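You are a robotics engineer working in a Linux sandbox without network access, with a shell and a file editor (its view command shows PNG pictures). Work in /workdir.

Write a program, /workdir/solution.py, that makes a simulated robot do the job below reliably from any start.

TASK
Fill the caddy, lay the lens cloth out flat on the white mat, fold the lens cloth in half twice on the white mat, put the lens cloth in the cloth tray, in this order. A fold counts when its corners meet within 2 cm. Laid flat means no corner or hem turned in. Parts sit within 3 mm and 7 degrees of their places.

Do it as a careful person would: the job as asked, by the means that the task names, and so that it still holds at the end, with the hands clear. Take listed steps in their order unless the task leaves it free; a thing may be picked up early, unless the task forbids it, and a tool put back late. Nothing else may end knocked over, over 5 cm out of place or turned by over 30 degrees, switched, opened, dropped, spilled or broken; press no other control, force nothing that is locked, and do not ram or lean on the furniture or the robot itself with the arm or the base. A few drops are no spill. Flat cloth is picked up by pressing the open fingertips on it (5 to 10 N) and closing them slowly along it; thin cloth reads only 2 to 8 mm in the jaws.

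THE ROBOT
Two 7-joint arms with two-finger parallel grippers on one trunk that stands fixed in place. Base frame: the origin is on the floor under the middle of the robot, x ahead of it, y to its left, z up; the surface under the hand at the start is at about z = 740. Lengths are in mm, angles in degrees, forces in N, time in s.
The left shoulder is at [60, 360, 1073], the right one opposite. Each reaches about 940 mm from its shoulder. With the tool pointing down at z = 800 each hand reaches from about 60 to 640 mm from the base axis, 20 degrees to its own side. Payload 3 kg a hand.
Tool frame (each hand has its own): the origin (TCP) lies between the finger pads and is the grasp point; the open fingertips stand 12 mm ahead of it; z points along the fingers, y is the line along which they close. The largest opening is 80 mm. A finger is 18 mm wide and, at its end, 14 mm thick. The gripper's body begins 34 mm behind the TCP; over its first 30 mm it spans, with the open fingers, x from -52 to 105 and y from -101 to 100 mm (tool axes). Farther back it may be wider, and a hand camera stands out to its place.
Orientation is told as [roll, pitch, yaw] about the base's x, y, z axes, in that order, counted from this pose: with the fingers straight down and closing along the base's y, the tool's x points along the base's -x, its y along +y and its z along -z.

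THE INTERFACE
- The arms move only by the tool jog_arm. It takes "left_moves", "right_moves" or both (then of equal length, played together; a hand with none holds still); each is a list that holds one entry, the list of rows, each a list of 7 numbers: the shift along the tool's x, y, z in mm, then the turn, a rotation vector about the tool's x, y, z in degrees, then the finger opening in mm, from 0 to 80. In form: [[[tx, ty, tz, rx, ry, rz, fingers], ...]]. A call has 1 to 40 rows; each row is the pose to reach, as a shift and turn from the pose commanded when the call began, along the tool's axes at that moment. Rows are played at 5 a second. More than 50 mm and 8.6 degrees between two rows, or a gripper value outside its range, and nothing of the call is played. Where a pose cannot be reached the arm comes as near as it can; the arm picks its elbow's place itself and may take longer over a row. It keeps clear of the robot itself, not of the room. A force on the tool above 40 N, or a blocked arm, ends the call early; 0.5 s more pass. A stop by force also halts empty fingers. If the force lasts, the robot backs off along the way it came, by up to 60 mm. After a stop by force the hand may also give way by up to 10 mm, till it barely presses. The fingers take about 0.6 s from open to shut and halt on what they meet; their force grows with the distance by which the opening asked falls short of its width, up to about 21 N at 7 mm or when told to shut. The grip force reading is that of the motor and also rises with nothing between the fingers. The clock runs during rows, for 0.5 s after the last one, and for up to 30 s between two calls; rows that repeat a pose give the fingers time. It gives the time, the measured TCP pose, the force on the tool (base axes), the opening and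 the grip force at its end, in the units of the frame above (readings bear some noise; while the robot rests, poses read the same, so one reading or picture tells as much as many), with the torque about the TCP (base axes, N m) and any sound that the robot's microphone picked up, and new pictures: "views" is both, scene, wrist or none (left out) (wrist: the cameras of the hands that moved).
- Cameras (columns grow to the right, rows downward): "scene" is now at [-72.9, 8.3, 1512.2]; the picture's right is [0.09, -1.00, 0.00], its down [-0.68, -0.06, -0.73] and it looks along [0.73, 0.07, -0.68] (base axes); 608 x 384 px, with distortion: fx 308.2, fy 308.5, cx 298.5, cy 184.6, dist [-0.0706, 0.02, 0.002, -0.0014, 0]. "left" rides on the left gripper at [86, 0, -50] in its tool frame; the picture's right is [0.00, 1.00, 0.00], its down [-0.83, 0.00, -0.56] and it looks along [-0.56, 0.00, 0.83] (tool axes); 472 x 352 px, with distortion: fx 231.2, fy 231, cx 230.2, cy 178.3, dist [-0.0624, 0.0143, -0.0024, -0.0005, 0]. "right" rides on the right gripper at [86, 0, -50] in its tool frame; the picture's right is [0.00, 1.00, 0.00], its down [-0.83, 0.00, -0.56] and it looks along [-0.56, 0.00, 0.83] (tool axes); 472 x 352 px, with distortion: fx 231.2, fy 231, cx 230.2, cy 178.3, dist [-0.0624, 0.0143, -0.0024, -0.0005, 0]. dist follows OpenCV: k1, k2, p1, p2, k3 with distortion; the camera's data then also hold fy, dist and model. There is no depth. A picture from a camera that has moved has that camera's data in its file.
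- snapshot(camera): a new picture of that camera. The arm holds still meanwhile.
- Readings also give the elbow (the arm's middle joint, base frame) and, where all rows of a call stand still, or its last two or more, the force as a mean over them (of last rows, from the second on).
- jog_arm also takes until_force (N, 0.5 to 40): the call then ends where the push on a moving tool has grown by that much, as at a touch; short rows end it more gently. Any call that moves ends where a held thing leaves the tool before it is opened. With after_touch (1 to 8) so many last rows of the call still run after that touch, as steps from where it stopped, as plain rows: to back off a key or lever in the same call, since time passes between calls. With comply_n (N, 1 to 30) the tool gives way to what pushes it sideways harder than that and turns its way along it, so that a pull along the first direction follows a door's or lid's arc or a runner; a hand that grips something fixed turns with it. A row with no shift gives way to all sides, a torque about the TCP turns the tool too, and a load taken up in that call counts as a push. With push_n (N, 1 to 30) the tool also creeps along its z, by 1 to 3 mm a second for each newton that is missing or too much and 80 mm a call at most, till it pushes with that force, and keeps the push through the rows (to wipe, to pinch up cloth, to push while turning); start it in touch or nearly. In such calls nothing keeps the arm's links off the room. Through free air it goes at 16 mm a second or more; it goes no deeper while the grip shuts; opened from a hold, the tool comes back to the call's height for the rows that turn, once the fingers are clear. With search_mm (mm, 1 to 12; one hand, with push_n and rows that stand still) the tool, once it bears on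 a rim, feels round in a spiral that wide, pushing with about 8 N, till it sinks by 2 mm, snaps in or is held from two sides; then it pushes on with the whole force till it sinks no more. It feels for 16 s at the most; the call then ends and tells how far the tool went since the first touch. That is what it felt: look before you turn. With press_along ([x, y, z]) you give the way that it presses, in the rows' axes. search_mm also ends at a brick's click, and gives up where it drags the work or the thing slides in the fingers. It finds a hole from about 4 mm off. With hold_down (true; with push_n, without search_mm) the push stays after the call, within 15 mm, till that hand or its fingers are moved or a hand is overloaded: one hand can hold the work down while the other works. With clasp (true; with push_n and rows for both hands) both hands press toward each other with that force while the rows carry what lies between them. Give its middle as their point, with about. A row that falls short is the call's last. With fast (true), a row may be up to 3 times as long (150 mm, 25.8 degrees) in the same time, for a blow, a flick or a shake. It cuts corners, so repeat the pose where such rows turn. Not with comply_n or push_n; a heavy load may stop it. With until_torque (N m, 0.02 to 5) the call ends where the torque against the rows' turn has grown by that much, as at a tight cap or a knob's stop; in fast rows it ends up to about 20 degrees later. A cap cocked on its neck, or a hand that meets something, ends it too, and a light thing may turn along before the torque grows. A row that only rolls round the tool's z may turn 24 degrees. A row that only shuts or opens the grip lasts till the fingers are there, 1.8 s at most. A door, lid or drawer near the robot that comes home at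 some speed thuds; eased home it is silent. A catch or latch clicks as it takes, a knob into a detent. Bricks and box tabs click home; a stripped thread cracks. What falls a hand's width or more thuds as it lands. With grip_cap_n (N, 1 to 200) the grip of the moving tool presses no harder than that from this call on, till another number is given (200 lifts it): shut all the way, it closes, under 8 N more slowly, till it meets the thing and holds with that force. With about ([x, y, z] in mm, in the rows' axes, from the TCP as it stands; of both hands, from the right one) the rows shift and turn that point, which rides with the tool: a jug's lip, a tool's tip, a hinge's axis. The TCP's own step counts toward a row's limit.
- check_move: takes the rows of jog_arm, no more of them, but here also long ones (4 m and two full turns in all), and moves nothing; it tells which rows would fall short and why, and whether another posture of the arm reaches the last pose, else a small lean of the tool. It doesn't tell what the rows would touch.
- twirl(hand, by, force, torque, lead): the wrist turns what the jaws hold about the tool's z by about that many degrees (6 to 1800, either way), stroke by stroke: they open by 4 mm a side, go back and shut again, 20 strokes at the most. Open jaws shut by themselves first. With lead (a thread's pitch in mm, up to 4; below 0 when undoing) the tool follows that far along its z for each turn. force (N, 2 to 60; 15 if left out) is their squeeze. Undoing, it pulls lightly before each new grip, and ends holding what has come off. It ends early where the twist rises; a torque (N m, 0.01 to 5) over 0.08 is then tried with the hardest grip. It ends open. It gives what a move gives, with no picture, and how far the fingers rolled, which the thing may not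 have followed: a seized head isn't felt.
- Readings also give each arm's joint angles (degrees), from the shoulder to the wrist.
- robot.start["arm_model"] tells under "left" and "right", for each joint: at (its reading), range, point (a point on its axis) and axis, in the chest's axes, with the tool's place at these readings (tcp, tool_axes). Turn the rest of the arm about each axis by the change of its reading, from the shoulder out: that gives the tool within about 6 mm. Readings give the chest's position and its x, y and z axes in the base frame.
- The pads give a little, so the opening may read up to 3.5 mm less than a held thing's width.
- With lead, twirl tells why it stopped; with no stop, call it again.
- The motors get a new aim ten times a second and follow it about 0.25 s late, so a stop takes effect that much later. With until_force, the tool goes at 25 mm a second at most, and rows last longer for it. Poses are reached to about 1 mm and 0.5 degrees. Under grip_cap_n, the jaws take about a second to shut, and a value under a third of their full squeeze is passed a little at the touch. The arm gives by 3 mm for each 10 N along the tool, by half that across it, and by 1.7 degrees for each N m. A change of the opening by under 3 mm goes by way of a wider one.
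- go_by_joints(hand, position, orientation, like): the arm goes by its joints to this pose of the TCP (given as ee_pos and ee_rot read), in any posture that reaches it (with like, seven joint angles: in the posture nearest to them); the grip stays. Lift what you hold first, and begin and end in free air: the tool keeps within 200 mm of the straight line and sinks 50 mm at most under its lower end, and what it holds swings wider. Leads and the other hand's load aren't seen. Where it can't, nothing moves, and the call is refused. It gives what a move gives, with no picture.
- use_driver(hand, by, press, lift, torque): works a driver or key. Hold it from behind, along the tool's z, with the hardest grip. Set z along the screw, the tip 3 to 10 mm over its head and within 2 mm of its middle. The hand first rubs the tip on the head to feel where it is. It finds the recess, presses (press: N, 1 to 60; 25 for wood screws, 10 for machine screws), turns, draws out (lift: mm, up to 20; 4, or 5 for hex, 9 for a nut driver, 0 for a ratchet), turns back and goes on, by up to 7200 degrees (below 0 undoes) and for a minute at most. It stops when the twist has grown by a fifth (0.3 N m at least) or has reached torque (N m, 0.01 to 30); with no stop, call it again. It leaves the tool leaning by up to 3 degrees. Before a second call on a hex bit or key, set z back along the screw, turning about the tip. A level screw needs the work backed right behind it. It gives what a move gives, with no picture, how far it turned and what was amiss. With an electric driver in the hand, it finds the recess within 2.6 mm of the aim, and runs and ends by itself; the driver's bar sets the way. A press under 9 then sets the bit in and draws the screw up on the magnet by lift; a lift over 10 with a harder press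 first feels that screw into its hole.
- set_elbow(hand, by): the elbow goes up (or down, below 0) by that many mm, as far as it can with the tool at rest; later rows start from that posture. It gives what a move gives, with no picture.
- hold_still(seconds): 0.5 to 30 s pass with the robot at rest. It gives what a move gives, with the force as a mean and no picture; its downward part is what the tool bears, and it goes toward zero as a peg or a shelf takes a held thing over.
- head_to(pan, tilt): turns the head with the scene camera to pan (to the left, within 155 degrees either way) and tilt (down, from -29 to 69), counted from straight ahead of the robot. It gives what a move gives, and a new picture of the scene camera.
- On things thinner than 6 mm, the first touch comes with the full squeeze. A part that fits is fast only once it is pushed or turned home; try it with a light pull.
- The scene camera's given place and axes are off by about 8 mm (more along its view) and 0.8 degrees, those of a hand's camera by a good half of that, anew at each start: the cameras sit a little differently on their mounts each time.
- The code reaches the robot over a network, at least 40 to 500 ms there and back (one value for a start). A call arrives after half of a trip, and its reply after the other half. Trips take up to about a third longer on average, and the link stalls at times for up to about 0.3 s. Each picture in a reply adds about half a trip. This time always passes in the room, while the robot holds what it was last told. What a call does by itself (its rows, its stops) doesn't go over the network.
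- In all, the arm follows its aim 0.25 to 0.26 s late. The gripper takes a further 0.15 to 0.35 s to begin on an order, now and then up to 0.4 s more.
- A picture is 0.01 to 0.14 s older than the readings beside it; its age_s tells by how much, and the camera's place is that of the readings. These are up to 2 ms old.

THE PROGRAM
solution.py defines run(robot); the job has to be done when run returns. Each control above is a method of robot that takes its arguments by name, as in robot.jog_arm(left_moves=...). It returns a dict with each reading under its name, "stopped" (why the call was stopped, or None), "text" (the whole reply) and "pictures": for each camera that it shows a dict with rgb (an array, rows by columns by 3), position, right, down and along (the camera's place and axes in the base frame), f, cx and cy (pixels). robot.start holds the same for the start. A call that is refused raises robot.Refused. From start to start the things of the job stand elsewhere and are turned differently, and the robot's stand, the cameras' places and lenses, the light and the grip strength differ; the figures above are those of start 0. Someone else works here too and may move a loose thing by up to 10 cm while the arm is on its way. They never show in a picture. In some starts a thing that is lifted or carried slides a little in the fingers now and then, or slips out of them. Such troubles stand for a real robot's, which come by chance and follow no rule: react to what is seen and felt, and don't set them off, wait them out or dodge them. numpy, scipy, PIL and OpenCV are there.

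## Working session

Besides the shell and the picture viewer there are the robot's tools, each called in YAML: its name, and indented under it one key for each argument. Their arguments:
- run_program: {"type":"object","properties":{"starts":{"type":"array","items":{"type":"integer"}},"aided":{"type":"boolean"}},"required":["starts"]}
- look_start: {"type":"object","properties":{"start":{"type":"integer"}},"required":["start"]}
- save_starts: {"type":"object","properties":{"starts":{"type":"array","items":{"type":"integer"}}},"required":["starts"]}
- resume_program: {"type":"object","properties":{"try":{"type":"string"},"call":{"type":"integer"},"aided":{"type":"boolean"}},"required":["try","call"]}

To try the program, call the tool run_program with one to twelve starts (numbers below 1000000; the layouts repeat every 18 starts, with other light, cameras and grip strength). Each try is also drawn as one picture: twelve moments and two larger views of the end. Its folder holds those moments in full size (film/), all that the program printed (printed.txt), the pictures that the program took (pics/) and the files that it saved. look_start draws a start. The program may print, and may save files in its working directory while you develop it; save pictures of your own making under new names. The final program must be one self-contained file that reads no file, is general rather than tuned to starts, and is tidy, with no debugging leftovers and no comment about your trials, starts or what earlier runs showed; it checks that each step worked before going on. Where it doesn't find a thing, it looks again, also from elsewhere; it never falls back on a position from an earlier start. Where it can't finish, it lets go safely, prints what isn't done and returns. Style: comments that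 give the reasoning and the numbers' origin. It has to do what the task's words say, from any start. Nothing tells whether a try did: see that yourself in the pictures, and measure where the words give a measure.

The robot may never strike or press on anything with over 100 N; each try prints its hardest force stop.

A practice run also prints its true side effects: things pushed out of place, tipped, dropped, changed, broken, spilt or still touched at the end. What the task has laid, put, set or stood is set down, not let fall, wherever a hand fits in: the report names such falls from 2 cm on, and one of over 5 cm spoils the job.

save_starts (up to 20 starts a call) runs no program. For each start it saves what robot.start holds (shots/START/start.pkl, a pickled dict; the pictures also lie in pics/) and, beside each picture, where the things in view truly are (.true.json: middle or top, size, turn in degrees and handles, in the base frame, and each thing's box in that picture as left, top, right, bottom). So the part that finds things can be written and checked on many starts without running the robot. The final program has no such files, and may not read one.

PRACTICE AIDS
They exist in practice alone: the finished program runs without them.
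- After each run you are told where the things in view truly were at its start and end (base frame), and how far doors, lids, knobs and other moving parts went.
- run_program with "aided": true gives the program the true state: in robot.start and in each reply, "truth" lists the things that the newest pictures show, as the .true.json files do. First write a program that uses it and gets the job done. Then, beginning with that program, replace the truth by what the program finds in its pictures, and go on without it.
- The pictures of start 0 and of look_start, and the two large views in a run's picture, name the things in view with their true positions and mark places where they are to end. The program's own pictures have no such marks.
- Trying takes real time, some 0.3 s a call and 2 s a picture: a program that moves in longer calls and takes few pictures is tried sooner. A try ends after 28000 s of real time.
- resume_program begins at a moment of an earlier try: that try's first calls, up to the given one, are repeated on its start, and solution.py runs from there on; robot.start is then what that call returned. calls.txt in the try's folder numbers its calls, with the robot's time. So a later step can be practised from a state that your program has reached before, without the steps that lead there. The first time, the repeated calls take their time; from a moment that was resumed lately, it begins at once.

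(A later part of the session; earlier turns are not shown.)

```bash
cd /workdir && cat src/70_sheet.py; cat dev/b1.py dev/c1.py dev/c2.py dev/full.py dev/cl.py dev/mk.sh
```

```text
# ------------------------------------------------------------------------------------ seeing the cloth

CLOTH_SIDE = 280.0      # as measured on the cloth lying flat
CLOTH_TOP = MAT_TOP + 2.0


class Shape:
    """The cloth's outline on the table, as one picture shows it.

    middle, turn and size are those of the smallest rectangle round it; size[0] runs ahead and size[1] across.
    """

    def __init__(self, view, z=CLOTH_TOP):
        self.grid = Grid((400, -800), (1080, 800), 2.0)
        shown = self.grid.of(view, view.mask("clear"), z) > 0.99
        yellow = self.grid.of(view, view.mask("yellow"), z) * shown
        labels, _ = ndimage.label(ndimage.binary_opening(ndimage.gaussian_filter(yellow, 0.7) > 0.5))
        self.mask = ndimage.binary_fill_holes(labels == 1 + np.argmax(np.bincount(labels.ravel(), minlength=2)[1:]))
        self.points = self.grid.xy[self.mask]
        self.share = len(self.points) * (self.grid.cell / CLOTH_SIDE) ** 2      # of the flat cloth's area
        self.found = self.share > 0.08
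        if self.found:
            self.whole = shown[ndimage.binary_dilation(self.mask, iterations=2)].all()
            self.depth = ndimage.distance_transform_edt(self.mask) * self.grid.cell
            rings, _ = cv2.findContours(self.mask.astype(np.uint8), cv2.RETR_EXTERNAL, cv2.CHAIN_APPROX_NONE)
            self.rim = self.grid.place(rings[0][:, 0, ::-1])
            self.turn = wrap(cv2.minAreaRect(self.rim.astype(np.float32))[2], 90)
            local = turned(self.rim, -self.turn)
            self.middle = turned((local.min(0) + local.max(0)) / 2, self.turn)
            self.size = np.ptp(local, axis=0) + self.grid.cell

    def at(self, ahead, left):
        return self.middle + turned([ahead, left], self.turn)

    def span(self, way, aside=0.0):
        """Where the outline begins and ends on a line along way that passes aside of the middle."""
        offsets = self.points - self.middle
        along = offsets[abs(offsets @ left_of(way) - aside) < 12] @ way
        return np.percentile(along, [0.5, 99.5]) + [-1, 1] if len(along) else np.zeros(2)

    def corner(self, out):
        """The outline's tip in this direction."""
        along = self.rim @ out
        tip = self.rim[along > along.max() - 8].mean(0)
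        return tip + (along.max() - tip @ out) * out

    def blunt(self):
        """The most that a corner of the rectangle lacks, as the leg of the triangle that is cut off."""
        local = turned(self.rim - self.middle, -self.turn)
        return self.size.sum() / 2 - min((local @ way).max() for way in ((1, 1), (1, -1), (-1, 1), (-1, -1)))

    def is_oblong(self, least, most, fill):
        return bool(np.all((least <= self.size) & (self.size <= most))
                    and self.share * CLOTH_SIDE ** 2 >= fill * self.size.prod())

    def margin(self, xy):
        """How far this point lies inside the outline."""
        return float(self.grid.value(self.depth, np.asarray(xy)[None])[0])

    def hem(self, ahead):
        """The far hem (ahead = 1) or the near one (-1): its left corner, its right one and the way out of the cloth.
        None unless it has about its full length, runs across the table and has no cloth lying far beyond it."""
        left, right = (self.corner(unit([ahead, side])) for side in (1, -1))
        out = ahead * left_of(unit(right - left))
        if 245 < dist(left, right) < 300 and ahead * out[0] > 0.9 and ((self.rim - left) @ out).max() < 35:
            return left, right, out
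        return None


def hanging_tip(views, top):
    """The lowest point of the cloth that hangs from top, and the cloth's middle 20 above that; None if there is none.

    Space that any picture shows to be free of yellow is carved away. What stays is close to the cloth round its
    lowest point, if one camera is about level with that.
    """
    cell = 3.0
    space = top[:3] + spread((150, cell), (150, cell))[:, None] @ np.eye(3)[:2] + np.outer(
        np.arange(-60, TABLE - top[2], -cell), [0, 0, 1])
    kept, shown = np.ones(space.shape[:2], bool), np.zeros(space.shape[:2])
    for view in views:
        pixels = view.pixels(space[kept])
        clear = sample(view.mask("clear"), pixels) > 0.99
        shown[kept] += clear
        kept[kept] = ~clear | (sample(ndimage.maximum_filter(view.mask("yellow"), 3), pixels) > 0.3)
    side = int(np.sqrt(len(space)))
    labels, _ = ndimage.label((kept & (shown == len(views))).reshape(side, side, -1), np.ones((3, 3, 3)))
    sizes = np.bincount(labels.ravel(), minlength=2)[1:]
    if sizes.max() < 60:
        return None
    cloth = space[labels.reshape(kept.shape) == 1 + sizes.argmax()]
    low = np.sort(cloth[:, 2])[3]
    tip = cloth[cloth[:, 2] <= low + cell].mean(0)
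    slice_ = cloth[(abs(cloth[:, 2] - low - 20) < 7) & (np.linalg.norm(cloth - tip, axis=1) < 45)]
    return tip, slice_.mean(0) if len(slice_) else tip


def layer_edges(view, point, out):
    """From a hand that hovers over the doubled cloth's edge: how far out from the point the lower layer ends, and
    the upper one, on either side between the fingers. The upper hem shows as a thin dark line; where there is
    none, it is the outline."""
    steps, found = np.arange(-40, 25, 0.5), []
    for side in (-1, 1):
        places = point + steps[:, None, None] * out + side * np.arange(12, 27)[:, None] * left_of(out)
        pixels = view.pixels(lifted(places, CLOTH_TOP))
        yellow, light = (sample(image, pixels).mean(1) for image in (view.mask("yellow"), view.rgb[..., :2].sum(-1)))
        outline = steps[yellow > 0.5].max(initial=steps[0])
        dips = (1 - light / ndimage.grey_closing(light, 11)) * (steps < outline - 3)
        found.append((outline, steps[dips.argmax()] if dips.max() > 0.07 else outline))
    return np.array(found).T

OVER=[16,11]
def top_corner(view,corner,facing,ground):
    t=truth_of({'truth':view.truth},'lens cloth'); c=np.array(t['own_corners'],float); i=_TOP[0]
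    if i is None: i=_TOP[0]=int(c[:,2].argmax())
    l=turned(c[:,:2]-corner,45-facing)
    log(f'TOP shot {view.shot} c{_CLOCK[1]} corner {corner.round(1).tolist()} facing {facing:.1f} ground {ground} i{i} x',l[:,0].round().astype(int).tolist(),'y',l[:,1].round().astype(int).tolist(),'z',(c[:,2]-ground).astype(int).tolist(),'max',round(cdist(c,c).max()))
    return c[i,:2],np.delete(c,i,0)[:,:2].mean(0)
_TOP=[None]
_f2=Folding.fold_second
def _f22(self,s):
    OVER[:]=((16,11),(11,18))[int(self.bench.robot.start['pictures']['scene']['f']*10)%2]; log('VARIANT',OVER); _TOP[0]=None
    return _f2(self,s)
Folding.fold_second=_f22
_sm=Folding.smooth_top
def _sm2(self,*a):
    _sm(self,*a); ab(self.bench,'smoothed')
Folding.smooth_top=_sm2
def ab(b,tag,full=False):
    v=b.look('scene'); t=truth_of({'truth':v.truth},'lens cloth')
    if not t: return log('AB',tag,'no truth')
    c=np.array(t['own_corners'],float)
    log(f'AB {tag} c{_CLOCK[1]} x',c[:,0].astype(int).tolist(),'y',c[:,1].astype(int).tolist(),'z',(c[:,2]-742).astype(int).tolist(),'max',round(cdist(c,c).max()),*[f"{h[0]} w{b.arms.width(h)}" for h in HANDS if full])

P=dict(near_off=0,far_off=0,near_in=7,over=10,lean=10,near_open=62,far_open=62,order='far',force=7)
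def fold_second(self, shape):
        arms, far, near = self.arms, self.near_hand, OTHER[self.near_hand]
        ahead, left = heading(shape.turn), heading(shape.turn + 90)
        way = heading(self.mat.turn + 90) * SIDE[self.tray_hand]
        aside = shape.span(left).mean()
        middle, (crease, hem) = shape.at(0, aside), shape.span(ahead, aside)
        near_line, far_line = middle - P['near_off'] * way, middle - P['far_off'] * way
        opens={near:P['near_open'],far:P['far_open']}
        def near_at(x):
            return on_edge(near_line + x * ahead, CLOTH_TOP, shape.turn - 180 * SIDE[near], 38 * ahead)
        def far_at(x, lean):
            return on_edge(far_line + x * ahead, CLOTH_TOP, shape.turn - 180 * SIDE[far], -lean * ahead)
        def press(hand, p, slide=0.0):
            arms.go(hand, (shifted(p, z=5),opens[hand]), step=10, turn=5, rest=1)
            way = [0] * 6 + [*np.linspace(0, slide, 6), slide] * bool(slide)
            self.check(arms.play({hand: [(shifted(arms.aim[hand], *(x * ahead)), opens[hand]) for x in way]},
                                 push_n=P['force'], press_along=(-axes(p)[2]).tolist()))
        def close(*hands):
            down, width = 0, {h:opens[h] for h in hands}
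            for _ in range(5):
                n=int(max(width.values())/4)+1
                if arms.play({h: [(shifted(arms.aim[h], z=-down), w) for w in [width[h]]*down+[*np.linspace(width[h],0,n+1)[1:],0,0]] for h in hands}):
                    break
                down, width = 1, {h:max(arms.width(h),0) for h in hands}
            self.bench.look(near); ab(self.bench,'closed '+str(hands),True)
        self.come_down({near: near_at(crease + 6), far: far_at(hem - 9, -2)}, 62, short=5)
        crease -= layer_edges(self.bench.look(near), near_line + crease * ahead, -ahead)[0].min()
        takes = {near: near_at(crease + P['near_in'])}
        press(near, takes[near])
        for _ in range(P['balance']):
            arms.wait(.6); t=np.array(arms.reply[near+'_torque'])[:2]@ahead; log('AB bal',arms.force(near),arms.reply[near+'_torque'])
            if abs(t)<.025: break
            p=arms.aim[near]; arms.go(near,tipped(p,p[:3]+TIP*axes(p)[:,2],-left,np.clip(t*9,-1.5,1.5)),rest=1)
        if P['light']:
            for _ in range(3):
                f=arms.force(near)[2]
                if f<P['light']+.5: break
                arms.go(near,shifted(arms.aim[near],z=(f-P['light'])/2.2),rest=3); log('AB light',arms.force(near),arms.reply[near+'_torque'])
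        bare=0
        for tries_left in (3, 2, 1, 0):
            lower, upper = hem + layer_edges(self.bench.look(far), far_line + hem * ahead, ahead)
            bare = min(lower - upper)
            log('edges', middle.round(1), np.round([crease, hem, *lower, *upper],1), _DIP[-2:])
            if bare > P['over'] + 1 or not tries_left:
                break
            press(far, far_at(upper.min() - 9, -2), bare - P['over'] - 8)
            self.lift([far], 8)
        takes[far] = far_at(min(upper.max() + P['over'], lower.min() - 2), P['lean'])
        press(far, takes[far]); self.bench.look(near); ab(self.bench,'pressed',True)
        if P['order']=='far': close(far); close(near)
        elif P['order']=='near': close(near); close(far)
        elif P['order']=='ease':
            for w0,w1 in P['steps']:
                arms.play({h:[(arms.aim[h],w) for w in [*np.linspace(w0,w1,int((w0-w1)/4)+1)[1:],w1,w1]] for h in HANDS})
                self.bench.look(near); ab(self.bench,f'at {w1}',True)
            arms.play({h:[(shifted(arms.aim[h],z=P['ease']),w1)]*2 for h in HANDS})
            ab(self.bench,'eased',True)
            for _ in range(3):
                if arms.play({h:[(arms.aim[h],w) for w in (16,8,0,0,0) if w<=max(arms.width(h) for h in HANDS)+1] for h in HANDS}): break
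            self.bench.look(near); ab(self.bench,'closed',True)
        else: close(near,far)
        self.holding = set(HANDS)
        self.check()
        for on in sorted(range(-35, 130, 10), key=lambda on: abs(on - 15)):
            end = np.array([middle[0], self.mat.middle[1]]) + on * way
            stations = self.laying(takes, middle, shape.turn, end, way)
            if all(self.fits(h, p) and self.fits(h, shifted(p, *(45 * way))) for s in stations for h, p in s.items()):
                break
        self.bench.look(far); ON[0]=True
        if P['taut']:
            d={near:-P['taut']/2*ahead,far:P['taut']/2*ahead}
            self.together({h:shifted(arms.aim[h],*d[h],6) for h in HANDS},rest=1)
            takes={h:shifted(takes[h],*d[h]) for h in HANDS}; stations = self.laying(takes, middle, shape.turn, end, way)
        self.lay_ridge(stations, way)
        return end + (self.CREASE - CLOTH_SIDE / 4) * way
Folding.fold_second=fold_second
_tg=Handling.together
def _tg2(self,*a,**k):
    _tg(self,*a,**k)
    if ON[0] and self.holding: self.bench.look(OTHER[self.near_hand])
Handling.together=_tg2
@experiment
def run(b,f):
    ON[0]=None; s=f.find(f.place-[60,0]); near=f.fold_second(s); ON[0]=None; s=f.find(near); ab(b,'done')

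_le=layer_edges
def layer_edges(*a):
    r=_le(*a); log('edges',r.round(1).tolist()); return r
_ps=Folding.pinch_strip
def _ps2(self,*a):
    r=_ps(self,*a); self.bench.look(OTHER[self.near_hand]); ab(self.bench,'pinched',True); return r
Folding.pinch_strip=_ps2
def run(robot):
    b=begin(robot)
    try:
        b.survey(); Filling(b).run(); log('filled',f'c{_CLOCK[1]} {_CLOCK[0]:.0f}s real {time.time()-_T0:.0f}')
        keep(dict(obstacles=b.obstacles,tray=(b.tray.middle,b.tray.turn)),'bench')
        Folding(b).run(); log(f'DONE c{_CLOCK[1]} {_CLOCK[0]:.0f}s')
        b.park(*HANDS)
    except (Trouble,Mishap,robot.Refused) as e: log('TROUBLE',e); print('TROUBLE',e); b.look('left'); b.look('right'); b.look('scene')
    finally: save_all(b); log('real',round(time.time()-_T0))

# ---- cloth experiment helpers
def tc(truth):
    t=truth_of({'truth':truth},'lens cloth')
    if not t: return ''
    c=np.array(t['own_corners'],float); d=cdist(c,c)
    return f"TRUE {[[int(x) for x in q[:2]] for q in c]} sides {[int(d[i,i-1]) for i in range(4)]} max {d.max():.0f} top {t['top_z']:.0f} open {t['lies_open']}"
def desc(s,tag=''):
    if not s.found: return log(tag,'no shape')
    log(f'[{_CLOCK[0]:.0f}s c{_CLOCK[1]}] {tag} shot {len(_SHOTS)-1} a{s.share:.3f} at',s.middle.round().astype(int).tolist(),f't{s.turn:.0f}',s.size.round().astype(int).tolist(),f'blunt {s.blunt():.0f} hems {2*(s.hem(1) is not None)+(s.hem(-1) is not None)}','' if s.whole else 'PART',tc(_SHOTS[-1]['truth']))
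_fi=Handling.find
def _fi2(self,near):
    s=_fi(self,near); desc(s,'SEE'); return s
Handling.find=_fi2
_ht=hanging_tip
def hanging_tip(views,top):
    r=_ht(views,top)
    t=truth_of({'truth':views[-1].truth},'lens cloth'); log(f'  tip shot {len(_SHOTS)-1}',r and r[0].round().astype(int).tolist(),t and [int(x) for x in min(t['own_corners'],key=lambda c:c[2])])
    return r
_ca=Handling.carry
def _ca2(self,ways,**k):
    _ca(self,ways,**k)
    for h,w in ways.items():
        g=w[-1][0] if isinstance(w[-1],tuple) else w[-1]; e=self.arms.measured(h)-g
        if np.abs(e).max()>9: log(f'   c{_CLOCK[1]} off',h,g.round().astype(int).tolist(),e.round().astype(int).tolist(),[int(a) for a in self.arms.reply[h+'_joint angles']])
Handling.carry=_ca2
_pi=Handling.pinch
def _pi2(self,takes,*a,**k):
    try: _pi(self,takes,*a,**k)
    finally: log(f'  c{_CLOCK[1]} pinch',*[f'{h[0]} {self.arms.measured(h).round().astype(int).tolist()} w{self.arms.width(h)}' for h in takes])
Handling.pinch=_pi2
def _mark(cls,*names):
    for n in names:
        def mk(f,n=n):
            def g(self,*a,**k):
                log(f'  > {n} c{_CLOCK[1]}')
                try: return f(self,*a,**k)
                except Mishap as e: log(f'  MISHAP c{_CLOCK[1]} in {n}:',e,[self.arms.width(h) for h in HANDS]); raise
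            return g
        setattr(cls,n,mk(getattr(cls,n)))
_mark(Spreading,'gather','hold_diagonal','hold_neighbours','take_lowest','take_hem','lay_toward','lay_away','slide'); _mark(Folding,'fold_first','fold_second','stow','slide_tray')
trace(Spreading,'stretch')
def begin(robot):
    if 'left_ee_pos' not in robot.start: robot.start=robot.hold_still(seconds=.5)
    global _T0; _T0=time.time()
    return Bench(Spy(robot))
def corners_log(b,tag,ang=90,hand='right'):
    v=b.look(hand); t=truth_of({'truth':v.truth},'lens cloth')
    if not t: log(tag,'no truth'); return
    c=np.array(t['own_corners'],float); l=turned(c[:,:2]-c[:,:2].mean(0),-ang)
    log(tag,'shot',v.shot,'along',l[:,0].round().astype(int).tolist(),'across',l[:,1].round().astype(int).tolist(),'z',c[:,2].astype(int).tolist(),'max',round(cdist(c,c).max()),'top',t['top_z'],'at',c[:,:2].mean(0).round())

_ft=Folding.find_tray
def _ft2(self,*a):
    t=_ft(self,*a); q=truth_of({'truth':_SHOTS[-1]['truth']},'clean tray') or {}; log(f'  c{_CLOCK[1]} tray shot {len(_SHOTS)-1}',t.middle.round().tolist(),t.turn,'TRUE',{k:v for k,v in q.items() if k in ('top','middle','turn','turned_deg','turn_deg','yaw')}); return t
Folding.find_tray=_ft2

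def four(b,tag,hand=None,ang=0):
    v=b.look(hand or 'scene'); t=truth_of({'truth':v.truth},'lens cloth')
    if not t: return log(tag,'no truth')
    c=np.array(t['own_corners'],float); l=turned(c-c.mean(0),-ang)
    log(f'FOUR {tag} #{v.shot} c{_CLOCK[1]} x',l[:,0].round().astype(int).tolist(),'y',l[:,1].round().astype(int).tolist(),'z',(c[:,2]-742).astype(int).tolist(),'max',round(cdist(c,c).max()),'top',t['top_z'])
#!/bin/bash
cd /workdir; cat $(ls src/*.py | grep -v 99_) dev/dbg.py dev/log.py "$@" > solution.py; python3 -c "import py_compile;py_compile.compile('solution.py',doraise=True)" && python3 -m pyflakes solution.py 2>/dev/null | head
```

```bash
cd /workdir && ls runs | grep 094 && for s in 37 38 39 40 41 42 43 44 45 47 49 50; do echo "== $s"; grep -E -B1 -A4 '> fold_first' runs/094_start$s/log.txt | grep -E 'SEE|pinch|MISH|off' | cut -c1-230; done
```

```text
094_start37
094_start38
094_start39
094_start40
094_start41
094_start42
094_start43
094_start44
094_start45
094_start47
094_start49
094_start50
== 37
[447s c177] SEE shot 47 a0.949 at [734, -218] t0 [282, 278] blunt 20 hems 3  TRUE [[870, -356], [593, -357], [593, -80], [870, -84]] sides [272, 277, 277, 277] max 391 top 748 open 1.0
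  c181 pinch r [732, -333, 756, 90, 0, 0] w2.9 l [733, -117, 758, -90, 0, -18] w2.6
[488s c189] SEE shot 48 a0.474 at [660, -218] t-0 [140, 279] blunt 13 hems 3  TRUE [[726, -357], [728, -355], [726, -80], [724, -82]] sides [275, 2, 275, 3] max 277 top 752 open 0.51
== 38
[388s c179] SEE shot 48 a0.963 at [734, 84] t0 [278, 278] blunt 12 hems 3  TRUE [[594, 223], [593, -55], [871, -55], [872, 219]] sides [278, 278, 278, 274] max 392 top 746 open 1.0
  c183 pinch r [733, -28, 756, 90, 0, 0] w1.9 l [733, 200, 756, -90, 0, 0] w2.2
[420s c191] SEE shot 49 a0.481 at [660, 83] t-0 [140, 280] blunt 12 hems 3  TRUE [[726, 222], [726, -56], [727, -57], [727, 219]] sides [3, 278, 1, 276] max 279 top 748 open 0.53
== 39
[640s c291] SEE shot 70 a0.956 at [739, 178] t-1 [283, 279] blunt 16 hems 3  TRUE [[878, 314], [603, 319], [595, 42], [870, 42]] sides [272, 275, 277, 275] max 393 top 750 open 1.0
  c295 pinch r [737, 75, 756, 89, 0, 6] w1.8 l [741, 291, 755, -91, 0, 0] w1.9
[672s c303] SEE shot 71 a0.475 at [655, 176] t-0 [139, 286] blunt 23 hems 3  TRUE [[723, 318], [726, 306], [700, 32], [716, 46]] sides [272, 12, 275, 22] max 287 top 758 open 0.51
== 40
[509s c234] SEE shot 59 a0.953 at [725, 188] t2 [278, 280] blunt 12 hems 3  TRUE [[591, 43], [862, 63], [851, 332], [584, 319]] sides [276, 271, 269, 267] max 389 top 753 open 1.0
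  c238 pinch r [727, 86, 756, 92, 0, 6] w4.2 l [719, 306, 756, -88, 0, 0] w2.9
[546s c246] SEE shot 60 a0.472 at [653, 177] t-1 [137, 286] blunt 21 hems 3  TRUE [[701, 31], [710, 47], [717, 317], [723, 306]] sides [275, 20, 270, 13] max 287 top 761 open 0.5
== 41
[432s c188] SEE shot 51 a0.961 at [737, 180] t-1 [280, 278] blunt 15 hems 3  TRUE [[871, 40], [595, 44], [599, 322], [875, 314]] sides [274, 276, 278, 276] max 392 top 747 open 1.0
  c192 pinch r [733, 78, 756, 89, 0, 6] w2.0 l [738, 295, 756, -91, 0, 0] w2.0
[466s c200] SEE shot 52 a0.483 at [658, 181] t-0 [139, 281] blunt 11 hems 3  TRUE [[723, 42], [725, 43], [725, 321], [723, 317]] sides [275, 2, 278, 4] max 279 top 750 open 0.52
== 42
[494s c204] SEE shot 59 a0.954 at [736, 176] t-2 [276, 280] blunt 13 hems 3  TRUE [[868, 38], [594, 43], [601, 321], [876, 308]] sides [270, 274, 278, 275] max 389 top 747 open 1.0
  c208 pinch r [732, 72, 756, 88, 0, 4] w2.2 l [741, 290, 755, -92, 0, 0] w2.1
[540s c216] SEE shot 60 a0.480 at [655, 178] t-2 [145, 289] blunt 24 hems 3  TRUE [[689, 33], [723, 50], [723, 323], [721, 304]] sides [272, 38, 273, 19] max 292 top 759 open 0.53
== 43
[411s c192] SEE shot 53 a0.958 at [731, 182] t-1 [281, 278] blunt 17 hems 3  TRUE [[589, 43], [866, 49], [870, 319], [592, 321]] sides [278, 277, 270, 278] max 394 top 748 open 1.0
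  c196 pinch r [729, 79, 756, 89, 0, 4] w2.1 l [733, 296, 756, -91, 0, 0] w2.1
[443s c204] SEE shot 54 a0.483 at [658, 181] t0 [142, 280] blunt 12 hems 3  TRUE [[724, 41], [723, 48], [723, 320], [724, 318]] sides [277, 7, 272, 2] max 279 top 754 open 0.51
== 44
[552s c260] SEE shot 68 a0.956 at [733, 84] t0 [280, 278] blunt 14 hems 3  TRUE [[868, 224], [869, -50], [594, -56], [593, 221]] sides [275, 274, 275, 277] max 392 top 749 open 1.0
  c264 pinch r [732, -30, 756, 90, 0, 0] w2.1 l [730, 194, 756, -90, 0, 0] w1.9
[583s c272] SEE shot 69 a0.486 at [659, 82] t-1 [142, 281] blunt 8 hems 3  TRUE [[724, 219], [724, -53], [723, -57], [725, 219]] sides [1, 272, 4, 276] max 276 top 751 open 0.52
== 45
[470s c216] SEE shot 61 a0.963 at [735, 180] t-1 [283, 279] blunt 19 hems 3  TRUE [[866, 41], [591, 44], [596, 322], [873, 313]] sides [272, 275, 278, 277] max 390 top 751 open 1.0
  c220 pinch r [730, 74, 756, 89, 0, 4] w2.8 l [735, 295, 756, -91, 0, 0] w2.1
[508s c228] SEE shot 62 a0.471 at [658, 179] t-1 [140, 283] blunt 15 hems 3  TRUE [[716, 38], [722, 42], [725, 320], [726, 310]] sides [272, 7, 278, 10] max 282 top 754 open 0.51
== 47
[361s c174] SEE shot 47 a0.951 at [731, 79] t-1 [277, 278] blunt 15 hems 3  TRUE [[590, -58], [596, 221], [871, 215], [866, -59]] sides [276, 279, 275, 274] max 392 top 747 open 1.0
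  c179 pinch r [728, -34, 756, 89, 0, 0] w2.3 l [732, 193, 756, -92, 0, 0] w2.4
[398s c187] SEE shot 48 a0.481 at [661, 81] t1 [140, 279] blunt 10 hems 3  TRUE [[728, -58], [726, 220], [724, 223], [729, -54]] sides [4, 278, 3, 277] max 281 top 749 open 0.51
[678s c307] SEE shot 68 a0.952 at [728, 84] t0 [280, 277] blunt 15 hems 3  TRUE [[589, -57], [589, 221], [866, 224], [865, -47]] sides [276, 278, 277, 271] max 395 top 751 open 1.0
  c311 pinch r [730, -32, 756, 91, 0, 0] w2.0 l [727, 198, 756, -90, 0, 0] w2.0
[713s c319] SEE shot 69 a0.477 at [661, 82] t0 [141, 278] blunt 11 hems 3  TRUE [[727, -58], [727, 219], [726, 222], [721, -50]] sides [10, 277, 3, 272] max 280 top 753 open 0.52
[1088s c482] SEE shot 97 a0.946 at [729, 82] t0 [276, 278] blunt 16 hems 3  TRUE [[589, -57], [865, -51], [867, 222], [593, 218]] sides [275, 276, 273, 274] max 394 top 751 open 1.0
  c486 pinch r [727, -31, 756, 90, 0, 0] w2.0 l [730, 196, 756, -90, 0, 0] w2.2
[1119s c494] SEE shot 98 a0.477 at [660, 84] t0 [142, 278] blunt 10 hems 3  TRUE [[724, -56], [725, -52], [726, 222], [727, 220]] sides [276, 4, 274, 6] max 278 top 749 open 0.53
== 49
[567s c265] SEE shot 73 a0.947 at [729, 224] t-3 [276, 278] blunt 11 hems 3  TRUE [[599, 372], [587, 96], [860, 79], [877, 354]] sides [278, 276, 273, 275] max 392 top 753 open 1.0
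  c269 pinch r [724, 122, 757, 87, 1, 14] w2.2 l [736, 338, 756, -93, 0, 0] w2.2
[614s c277] SEE shot 74 a0.466 at [655, 222] t0 [136, 290] blunt 34 hems 3  TRUE [[724, 370], [712, 95], [698, 79], [724, 355]] sides [15, 275, 21, 277] max 292 top 759 open 0.51
== 50
[368s c173] SEE shot 47 a0.950 at [734, 182] t0 [278, 278] blunt 18 hems 3  TRUE [[596, 41], [594, 319], [872, 323], [872, 52]] sides [276, 278, 278, 271] max 395 top 746 open 1.0
  c177 pinch r [734, 81, 756, 90, 0, 8] w2.2 l [734, 298, 756, -90, 0, 0] w2.0
[399s c185] SEE shot 48 a0.483 at [658, 183] t0 [140, 280] blunt 12 hems 3  TRUE [[725, 43], [726, 320], [724, 324], [724, 49]] sides [6, 277, 4, 275] max 281 top 750 open 0.53
[695s c309] SEE shot 68 a0.961 at [735, 184] t1 [280, 280] blunt 19 hems 3  TRUE [[599, 41], [592, 319], [870, 328], [875, 55]] sides [276, 278, 278, 273] max 395 top 749 open 1.0
  c313 pinch r [739, 80, 757, 92, 0, 10] w2.1 l [731, 298, 756, -89, 0, 0] w2.2
[726s c321] SEE shot 69 a0.483 at [658, 182] t-1 [141, 278] blunt 11 hems 3  TRUE [[725, 42], [727, 320], [726, 322], [714, 54]] sides [16, 278, 2, 268] max 280 top 758 open 0.52
```

```bash
cd /workdir && cat dev/tops.py dev/zoom.py dev/hands.py dev/log.py tmp/pin.py; cat src/10_arms.py; nproc
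```

```text
# top-down rectified crops with the true corners: tops.py cols RUN:ids ...
import sys; sys.path.insert(0,'/workdir/dev')
from shots import *
cols=int(sys.argv[1]); ims=[]
for a in sys.argv[2:]:
    run,ids=a.split(':'); vs,mat=load(run)
    for i in ids.split(','):
        v=vs[int(i)]; t=tr(v,'lens cloth'); c=np.array(t['own_corners']) if t else None
        mid=c[:,:2].mean(0) if t else mat.middle; n=280; k=1.45
        yy,xx=np.meshgrid(mid[1]+k*(n/2-np.arange(n)),mid[0]+k*(n/2-np.arange(n)))
        px=v.pixels(np.stack([xx,yy,np.full_like(xx,745)],-1)); im=np.clip(L.sample(v.rgb*215,px),0,255).astype(np.uint8)[...,::-1].copy()
        if t:
            for q in c:
                p=(int(n/2-(q[1]-mid[1])/k),int(n/2-(q[0]-mid[0])/k)); cv2.circle(im,p,3,(0,0,255),-1); cv2.putText(im,str(int(q[2]-742)),(p[0]+4,p[1]),0,.35,(255,0,0),1)
        cv2.putText(im,f'{run[-7:]} #{i} c{v.call}',(3,12),0,0.42,(0,0,0),1); ims.append(im)
sheet(ims,cols,'/workdir/tmp/a.png')
# zoom.py cols halfwidth RUN:id@x,y ...  top-down zoom round a place
import sys; sys.path.insert(0,'/workdir/dev')
from shots import *
cols=int(sys.argv[1]); half=float(sys.argv[2]); ims=[]; cache={}
for a in sys.argv[3:]:
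    run,rest=a.split(':'); i,xy=rest.split('@'); mid=np.array(xy.split(','),float)
    if run not in cache: cache[run]=load(run)
    vs,mat=cache[run]; v=vs[int(i)]; t=tr(v,'lens cloth'); n=300; k=2*half/n
    yy,xx=np.meshgrid(mid[1]+k*(n/2-np.arange(n)),mid[0]+k*(n/2-np.arange(n)))
    px=v.pixels(np.stack([xx,yy,np.full_like(xx,745)],-1)); im=np.clip((L.sample(v.rgb*215,px)-60)*1.5,0,255).astype(np.uint8)[...,::-1].copy()
    if t:
        for q in np.array(t['own_corners']):
            p=(int(n/2-(q[1]-mid[1])/k),int(n/2-(q[0]-mid[0])/k)); cv2.circle(im,p,2,(0,0,255),-1); cv2.putText(im,str(int(q[2]-742)),(p[0]+4,p[1]),0,.35,(255,0,0),1)
    cv2.putText(im,f'{run[-7:]} #{i} c{v.call}',(3,12),0,0.42,(0,0,0),1); ims.append(im)
sheet(ims,cols,'/workdir/tmp/a.png')
import sys; sys.path.insert(0,'/workdir/dev')
from shots import *
cols=int(sys.argv[1]); sc=float(sys.argv[2]); ims=[]
for a in sys.argv[3:]:
    run,ids=a.split(':'); vs,mat=load(run); hv=[v for v in vs if v.name!='scene']
    for v in ([hv[int(i)] for i in ids.split(',')] if ids else hv): ims.append(img(v,sc))
sheet(ims,cols,'/workdir/tmp/a.png')

_LOG=open('log.txt','w')
def log(*a):
    print(*a,file=_LOG); _LOG.flush()
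def fmt(v):
    if isinstance(v,np.ndarray): return str(np.round(v,1).tolist()) if v.size<=12 else f'<{v.shape}>'
    if isinstance(v,(float,np.floating)): return f'{v:.2f}'
    if isinstance(v,(list,tuple)): return '('+', '.join(fmt(x) for x in v[:8])+')'
    if isinstance(v,dict): return '{'+', '.join(f'{k}:{fmt(x)}' for k,x in v.items())+'}'
    if hasattr(v,'name'): return str(v.name)
    return str(v)[:60]
_CLOCK=[0,0]; _CAP=[2700,1e9]; _JOINTS=open('joints.txt','w')
def trace(cls,*names):
    for n in names:
        def mk(f,n=n):
            def g(self,*a,**k):
                r=f(self,*a,**k); log(f'[{_CLOCK[0]:.0f}s c{_CLOCK[1]}] {n}{fmt(a)} -> {fmt(r)}'); return r
            return g
        setattr(cls,n,mk(getattr(cls,n)))
class Spy:
    def __init__(s,r): s._r=r; s.start=r.start; s.Refused=r.Refused; s.last=None
    def __getattr__(s,n):
        f=getattr(s._r,n)
        def g(**k):
            global _T0
            r=f(**k); _CLOCK[1]+=1; s.last=r
            if _CLOCK[1]==1: _T0=time.time()
            if isinstance(r,dict) and 'clock' in r:
                _CLOCK[0]=r['clock']
                if n!='snapshot': print(_CLOCK[1],round(r['clock']),n[:4],*[(np.round(r[h+'_ee_pos']).astype(int).tolist(),np.round(r[h+'_joint angles']).astype(int).tolist()) for h in HANDS],file=_JOINTS,flush=True)
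                if time.time()-_T0>_CAP[0] or r['clock']>_CAP[1]: _CAP[0]=_CAP[1]=1e9; raise Trouble('dev time cap')
                if r.get('stopped') and 'as much as was asked' not in str(r['stopped']) : log(f'[{r["clock"]:.0f}s c{_CLOCK[1]}] !! {n} stopped: {r["stopped"]}')
                if r.get('sound'): log('   sound',r['sound'])
            return r
        return g
_look=Bench.look; _SHOTS=[]
def _look2(self,name):
    v=_look(self,name); r=self.robot.last
    _SHOTS.append(dict(name=name,pic=r['pictures'][name],tool=v.tool,opening=v.opening,truth=r.get('truth'),clock=_CLOCK[0],call=_CLOCK[1]))
    v.shot=len(_SHOTS)-1; v.truth=r.get('truth'); return v
Bench.look=_look2
def save_all(bench):
    keep(dict(shots=_SHOTS,mounts=bench.mounts,whites=bench.whites,mat=bench.mat and (bench.mat.middle,bench.mat.turn,bench.mat.side)),'all')
import sys,re; sys.path.insert(0,'/workdir/dev')
from shots import *
ims=[]
for s in sys.argv[1:]:
    run=f'094_start{s}'; vs,mat=load(run)
    for m in re.finditer(r'AB pinched c(\d+)',open(f'/workdir/runs/{run}/log.txt').read()):
        v=[v for v in vs if v.call==int(m[1])-1][0]; im=img(v,.8); cv2.putText(im,s,(150,14),0,.5,(0,0,255),2); ims.append(im)
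        w=[u for u in vs if u.call>int(m[1]) and u.name!='scene']
        ims.append(img(w[0],.8) if w else im*0)
sheet(ims,6,'/workdir/tmp/a.png')

# ---------------------------------------------------------------------------------------------- arms
#
# A pose is [x, y, z, yaw, lean_x, lean_y]: the tool points down, is turned by yaw about the vertical, and its
# fingers then swing toward the lean vector by that vector's length. The hand camera looks toward the azimuth
# "yaw" and the fingers close across it. Yaw is never wrapped, so straight lines between poses wind the wrist
# in a known way.

HANDS = ("left", "right")
SIDE = {"left": 1.0, "right": -1.0}
OTHER = {"left": "right", "right": "left"}
SHOULDER = {h: np.array([60.0, 360.0 * SIDE[h], 1073.0]) for h in HANDS}
DOWN = np.diag([-1.0, 1.0, -1.0])
TIP = 12.0              # the fingertips stand this far ahead of the TCP
# Sections of a finger from its tip back: tool z, half its width, and how far its inner and outer faces lie outside
# the pad's plane. The tip's figures are the task's, the flare behind the pad was read from the hand cameras.
FINGER = ((12.0, 9.0, 0.0, 14.0), (-9.0, 9.0, 0.0, 16.0), (-34.0, 11.0, 6.0, 30.0))
PALM = ((-52.0, 105.0), (-101.0, 101.0), (-200.0, -34.0))      # the task's figures, taken on up to the wrist
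# Within that box the hand is a flat body and, as the pictures show, a narrow bracket with the camera.
BODY, BRACKET = ((-52.0, 52.0), *PALM[1:]), (PALM[0], (-28.0, 28.0), PALM[2])
# From the arm model: shoulder to wrist centre at full stretch, and the wrist centre's offsets from the TCP.
STRETCH, WRIST_BACK, WRIST_ASIDE = 719.0, 207.0, 88.0
# The last joint turns from -209 to 119, so yaw may differ this much from the arm's own azimuth (left arm;
# the right one is its mirror image). 20 degrees are kept in hand, since the elbow's place shifts the limit.
YAW_RANGE = (-189.0, 99.0)


def pose(xy, z, yaw=0.0, lean=(0.0, 0.0)):
    return np.array([xy[0], xy[1], z, yaw, lean[0], lean[1]], float)


def shifted(p, x=0.0, y=0.0, z=0.0):
    return p + [x, y, z, 0, 0, 0]


def at_height(p, z):
    return shifted(p, z=z - p[2])


def swing(lean):
    return Rotation.from_rotvec([lean[1], -lean[0], 0.0], degrees=True).as_matrix()


def axes(p):
    """The tool's x, y and z as columns."""
    c, s = heading(p[3])
    return swing(p[4:]) @ np.array([[c, -s, 0], [s, c, 0], [0, 0, 1]]) @ DOWN


def pose_of(position, rotation, near_yaw):
    z = rotation[:, 2]
    lean = unit(z[:2]) * np.degrees(np.arccos(np.clip(-z[2], -1, 1)))
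    yaw = azimuth((swing(lean).T @ rotation @ DOWN)[:, 0])
    return np.array([*position, near_yaw + wrap(yaw - near_yaw), *lean])


def tipped(p, pivot, toward, degrees):
    """The pose turned about a pivot, so that what stood upright leans that way."""
    turn = swing(-degrees * np.asarray(toward))
    return pose_of(pivot + turn @ (p[:3] - pivot), turn @ axes(p), p[3])


def spun(p, pivot, degrees):
    """The pose turned about the vertical through a pivot."""
    return pose(pivot + turned(p[:2] - pivot, degrees), p[2], p[3] + degrees, turned(p[4:], degrees))


def on_edge(xy, z, yaw, lean):
    """The pose that has the fingertips' low edge at this point, or their middle if they are level."""
    p = pose(xy, z, yaw, lean)
    tool = axes(p)
    return shifted(p, *-(tool @ [-FINGER[0][1] * np.sign(round(tool[2, 0], 2)), 0, TIP]))


def outward(hand, xy):
    return unit(np.asarray(xy[:2]) - SHOULDER[hand][:2])


def spare_reach(hand, p):
    """How much farther the arm could stretch at this pose; below 0 it falls short."""
    z = axes(p)[:, 2]
    to_shoulder = SHOULDER[hand] - (p[:3] - WRIST_BACK * z)
    along = to_shoulder @ z
    return STRETCH - np.hypot(along, np.linalg.norm(to_shoulder - along * z) - WRIST_ASIDE)


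def yaw_room(hand, p):
    """Degrees left before the wrist's stop."""
    turn = SIDE[hand] * (p[3] - azimuth(outward(hand, p)))
    return min(turn - YAW_RANGE[0], YAW_RANGE[1] - turn)


def within_reach(hand, p, spare=15.0, most=70.0):
    """The pose, leaned outward just as far as the reach needs."""
    q = p.copy()
    while spare_reach(hand, q) < spare and np.linalg.norm(q[4:]) < most:
        q[4:] += outward(hand, q)
    return q


def hand_gap(p, opening, points, palm=PALM):
    """The least room between the hand and these points; below 0 they would touch."""
    q = (points - p[:3]) @ axes(p)
    heights, half, inner, outer = np.array(FINGER[::-1]).T
    x, y, z = abs(q[:, 0]), abs(q[:, 1]) - opening / 2, q[:, 2]
    fingers = [x - np.interp(z, heights, half), np.interp(z, heights, inner) - y, y - np.interp(z, heights, outer),
               z - TIP]
    low, high = np.array(palm).T
    return float(min(np.max(fingers, 0).min(), np.maximum(low - q, q - high).max(1).min()))


def palm_corners(p):
    return p[:3] + np.array(list(itertools.product(*PALM))) @ axes(p).T


def palm_height(p):
    return palm_corners(p)[:, 2].min()


class Arms:
    """Moves the hands through poses and keeps the newest readings."""

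    def __init__(self, robot):
        self.robot = robot
        self.reply = robot.start
        self.aim = {h: np.zeros(6) for h in HANDS}
        self.opening = {h: float(np.clip(robot.start[h + "_gripper_width"], 0, 80)) for h in HANDS}
        self.sync(HANDS)

    def measured(self, hand):
        rotation = Rotation.from_euler("xyz", self.reply[hand + "_ee_rot"], degrees=True).as_matrix() @ DOWN
        return pose_of(self.reply[hand + "_ee_pos"], rotation, self.aim[hand][3])

    def width(self, hand):
        return self.reply[hand + "_gripper_width"]

    def force(self, hand):
        return np.array(self.reply[hand + "_force"], float)

    def move(self, ways, step=45.0, turn=8.0, rest=0, **options):
        """ways: for each hand a list of poses, or of (pose, opening); both lists are played in step.

        step and turn are the most that a row may shift and turn, rest the number of rows that stand still at
        the end. Tells whether the way was played to its end.
        """
        rows = {h: [(self.aim[h], self.opening[h])] for h in ways}
        for leg in zip(*ways.values()):
            goals = {h: w if isinstance(w, tuple) else (w, rows[h][-1][1]) for h, w in zip(ways, leg)}
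            gaps = {h: goals[h][0] - rows[h][-1][0] for h in ways}
            count = max(max(np.linalg.norm(d[:3]) / step, (abs(d[3]) + np.linalg.norm(d[4:])) / turn, 1)
                        for d in gaps.values())
            count = int(np.ceil(count - 1e-6))
            for h in ways:
                start = rows[h][-1][0]
                rows[h] += [(start + gaps[h] * (i + 1) / count, goals[h][1]) for i in range(count)]
        return self.play({h: r[1:] + r[-1:] * rest for h, r in rows.items()}, **options)

    def play(self, rows, **options):
        """Plays (pose, opening) rows, in as many calls as it takes."""
        while any(rows.values()):
            moves = {h: self._relative(h, r[:40]) for h, r in rows.items()}
            count = min(len(m) for m in moves.values())
            self.reply = self.robot.jog_arm(**{h + "_moves": [m[:count]] for h, m in moves.items()}, **options)
            for h in rows:
                goal, self.opening[h] = rows[h][count - 1]
                self.aim[h] = goal.copy()
                # After a stop, a push or a pose out of reach the robot aims at where the tool has got to.
                astray = dist(self.measured(h)[:3], goal[:3]) > 12
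                if self.reply["stopped"] or "push_n" in options or astray:
                    self.aim[h] = self.measured(h)
            if self.reply["stopped"]:
                return False
            rows = {h: r[count:] for h, r in rows.items()}
        return True

    def _relative(self, hand, rows):
        """Rows in the tool's axes, as far as a rotation vector tells them without doubt (under a half turn)."""
        start, base, out = self.aim[hand], axes(self.aim[hand]), []
        for p, opening in rows:
            turn = Rotation.from_matrix(base.T @ axes(p)).as_rotvec(degrees=True)
            if np.linalg.norm(turn) > 165:
                break
            out.append([float(v) for v in (*(base.T @ (p[:3] - start[:3])), *turn, np.clip(opening, 0, 80))])
        return out

    def go(self, hand, *way, **options):
        return self.move({hand: list(way)}, **options)

    def trim(self, hand, goal):
        """Takes out what is left between the resting tool and the goal."""
        for _ in range(2):
            now = self.measured(hand)
            if dist(now[:3], goal[:3]) < 0.4 and dist(now[3:], goal[3:]) < 0.4:
                break
            self.aim[hand] = now
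            self.go(hand, goal, rest=2)
        self.aim[hand] = goal.copy()

    def sync(self, hands):
        """Takes the aim from the readings. After a push they agree only once the tool is in free air again."""
        for hand in hands:
            self.aim[hand] = self.measured(hand)

    def grip(self, openings, rows=3, **options):
        """Sets the fingers of one hand or of both, with the tool standing still."""
        return self.play({h: [(self.aim[h], w)] * rows for h, w in openings.items()}, **options)

    def set_posture(self, hand, slack):
        """Swings the elbow to 20 degrees outside its top place, if it has wandered off by more than slack.

        Left to itself it drifts with each turn of the hand, till a joint is at its stop or, with the hands side by
        side, the forearms touch. Both arms read alike when they stand as mirror images.
        """
        bearing = -SIDE[hand] * azimuth(outward(hand, self.aim[hand]))
        like = [bearing - 20, 35.0, 22.0, 100.0, -20.0, 50.0, bearing + 20 + SIDE[hand] * self.aim[hand][3]]
        if np.abs(np.subtract(self.reply[hand + "_joint angles"], like))[[0, 2]].max() > slack:
            with contextlib.suppress(self.robot.Refused):
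                self.reply = self.robot.go_by_joints(hand=hand, position=list(self.reply[hand + "_ee_pos"]),
                                                     orientation=list(self.reply[hand + "_ee_rot"]),
                                                     like=[float(a) for a in like])
                self.sync([hand])

    def wait(self, seconds):
        self.reply = self.robot.hold_still(seconds=seconds)

2
```

```bash
cd /workdir && python3 dev/tops.py 6 094_start39:70,71 094_start40:59,60 094_start42:59,60 094_start49:73,74 094_start41:51,52 094_start50:68,69 094_start45:61,62 094_start43:53,54 094_start47:47,48
```

```text
(no output)
```

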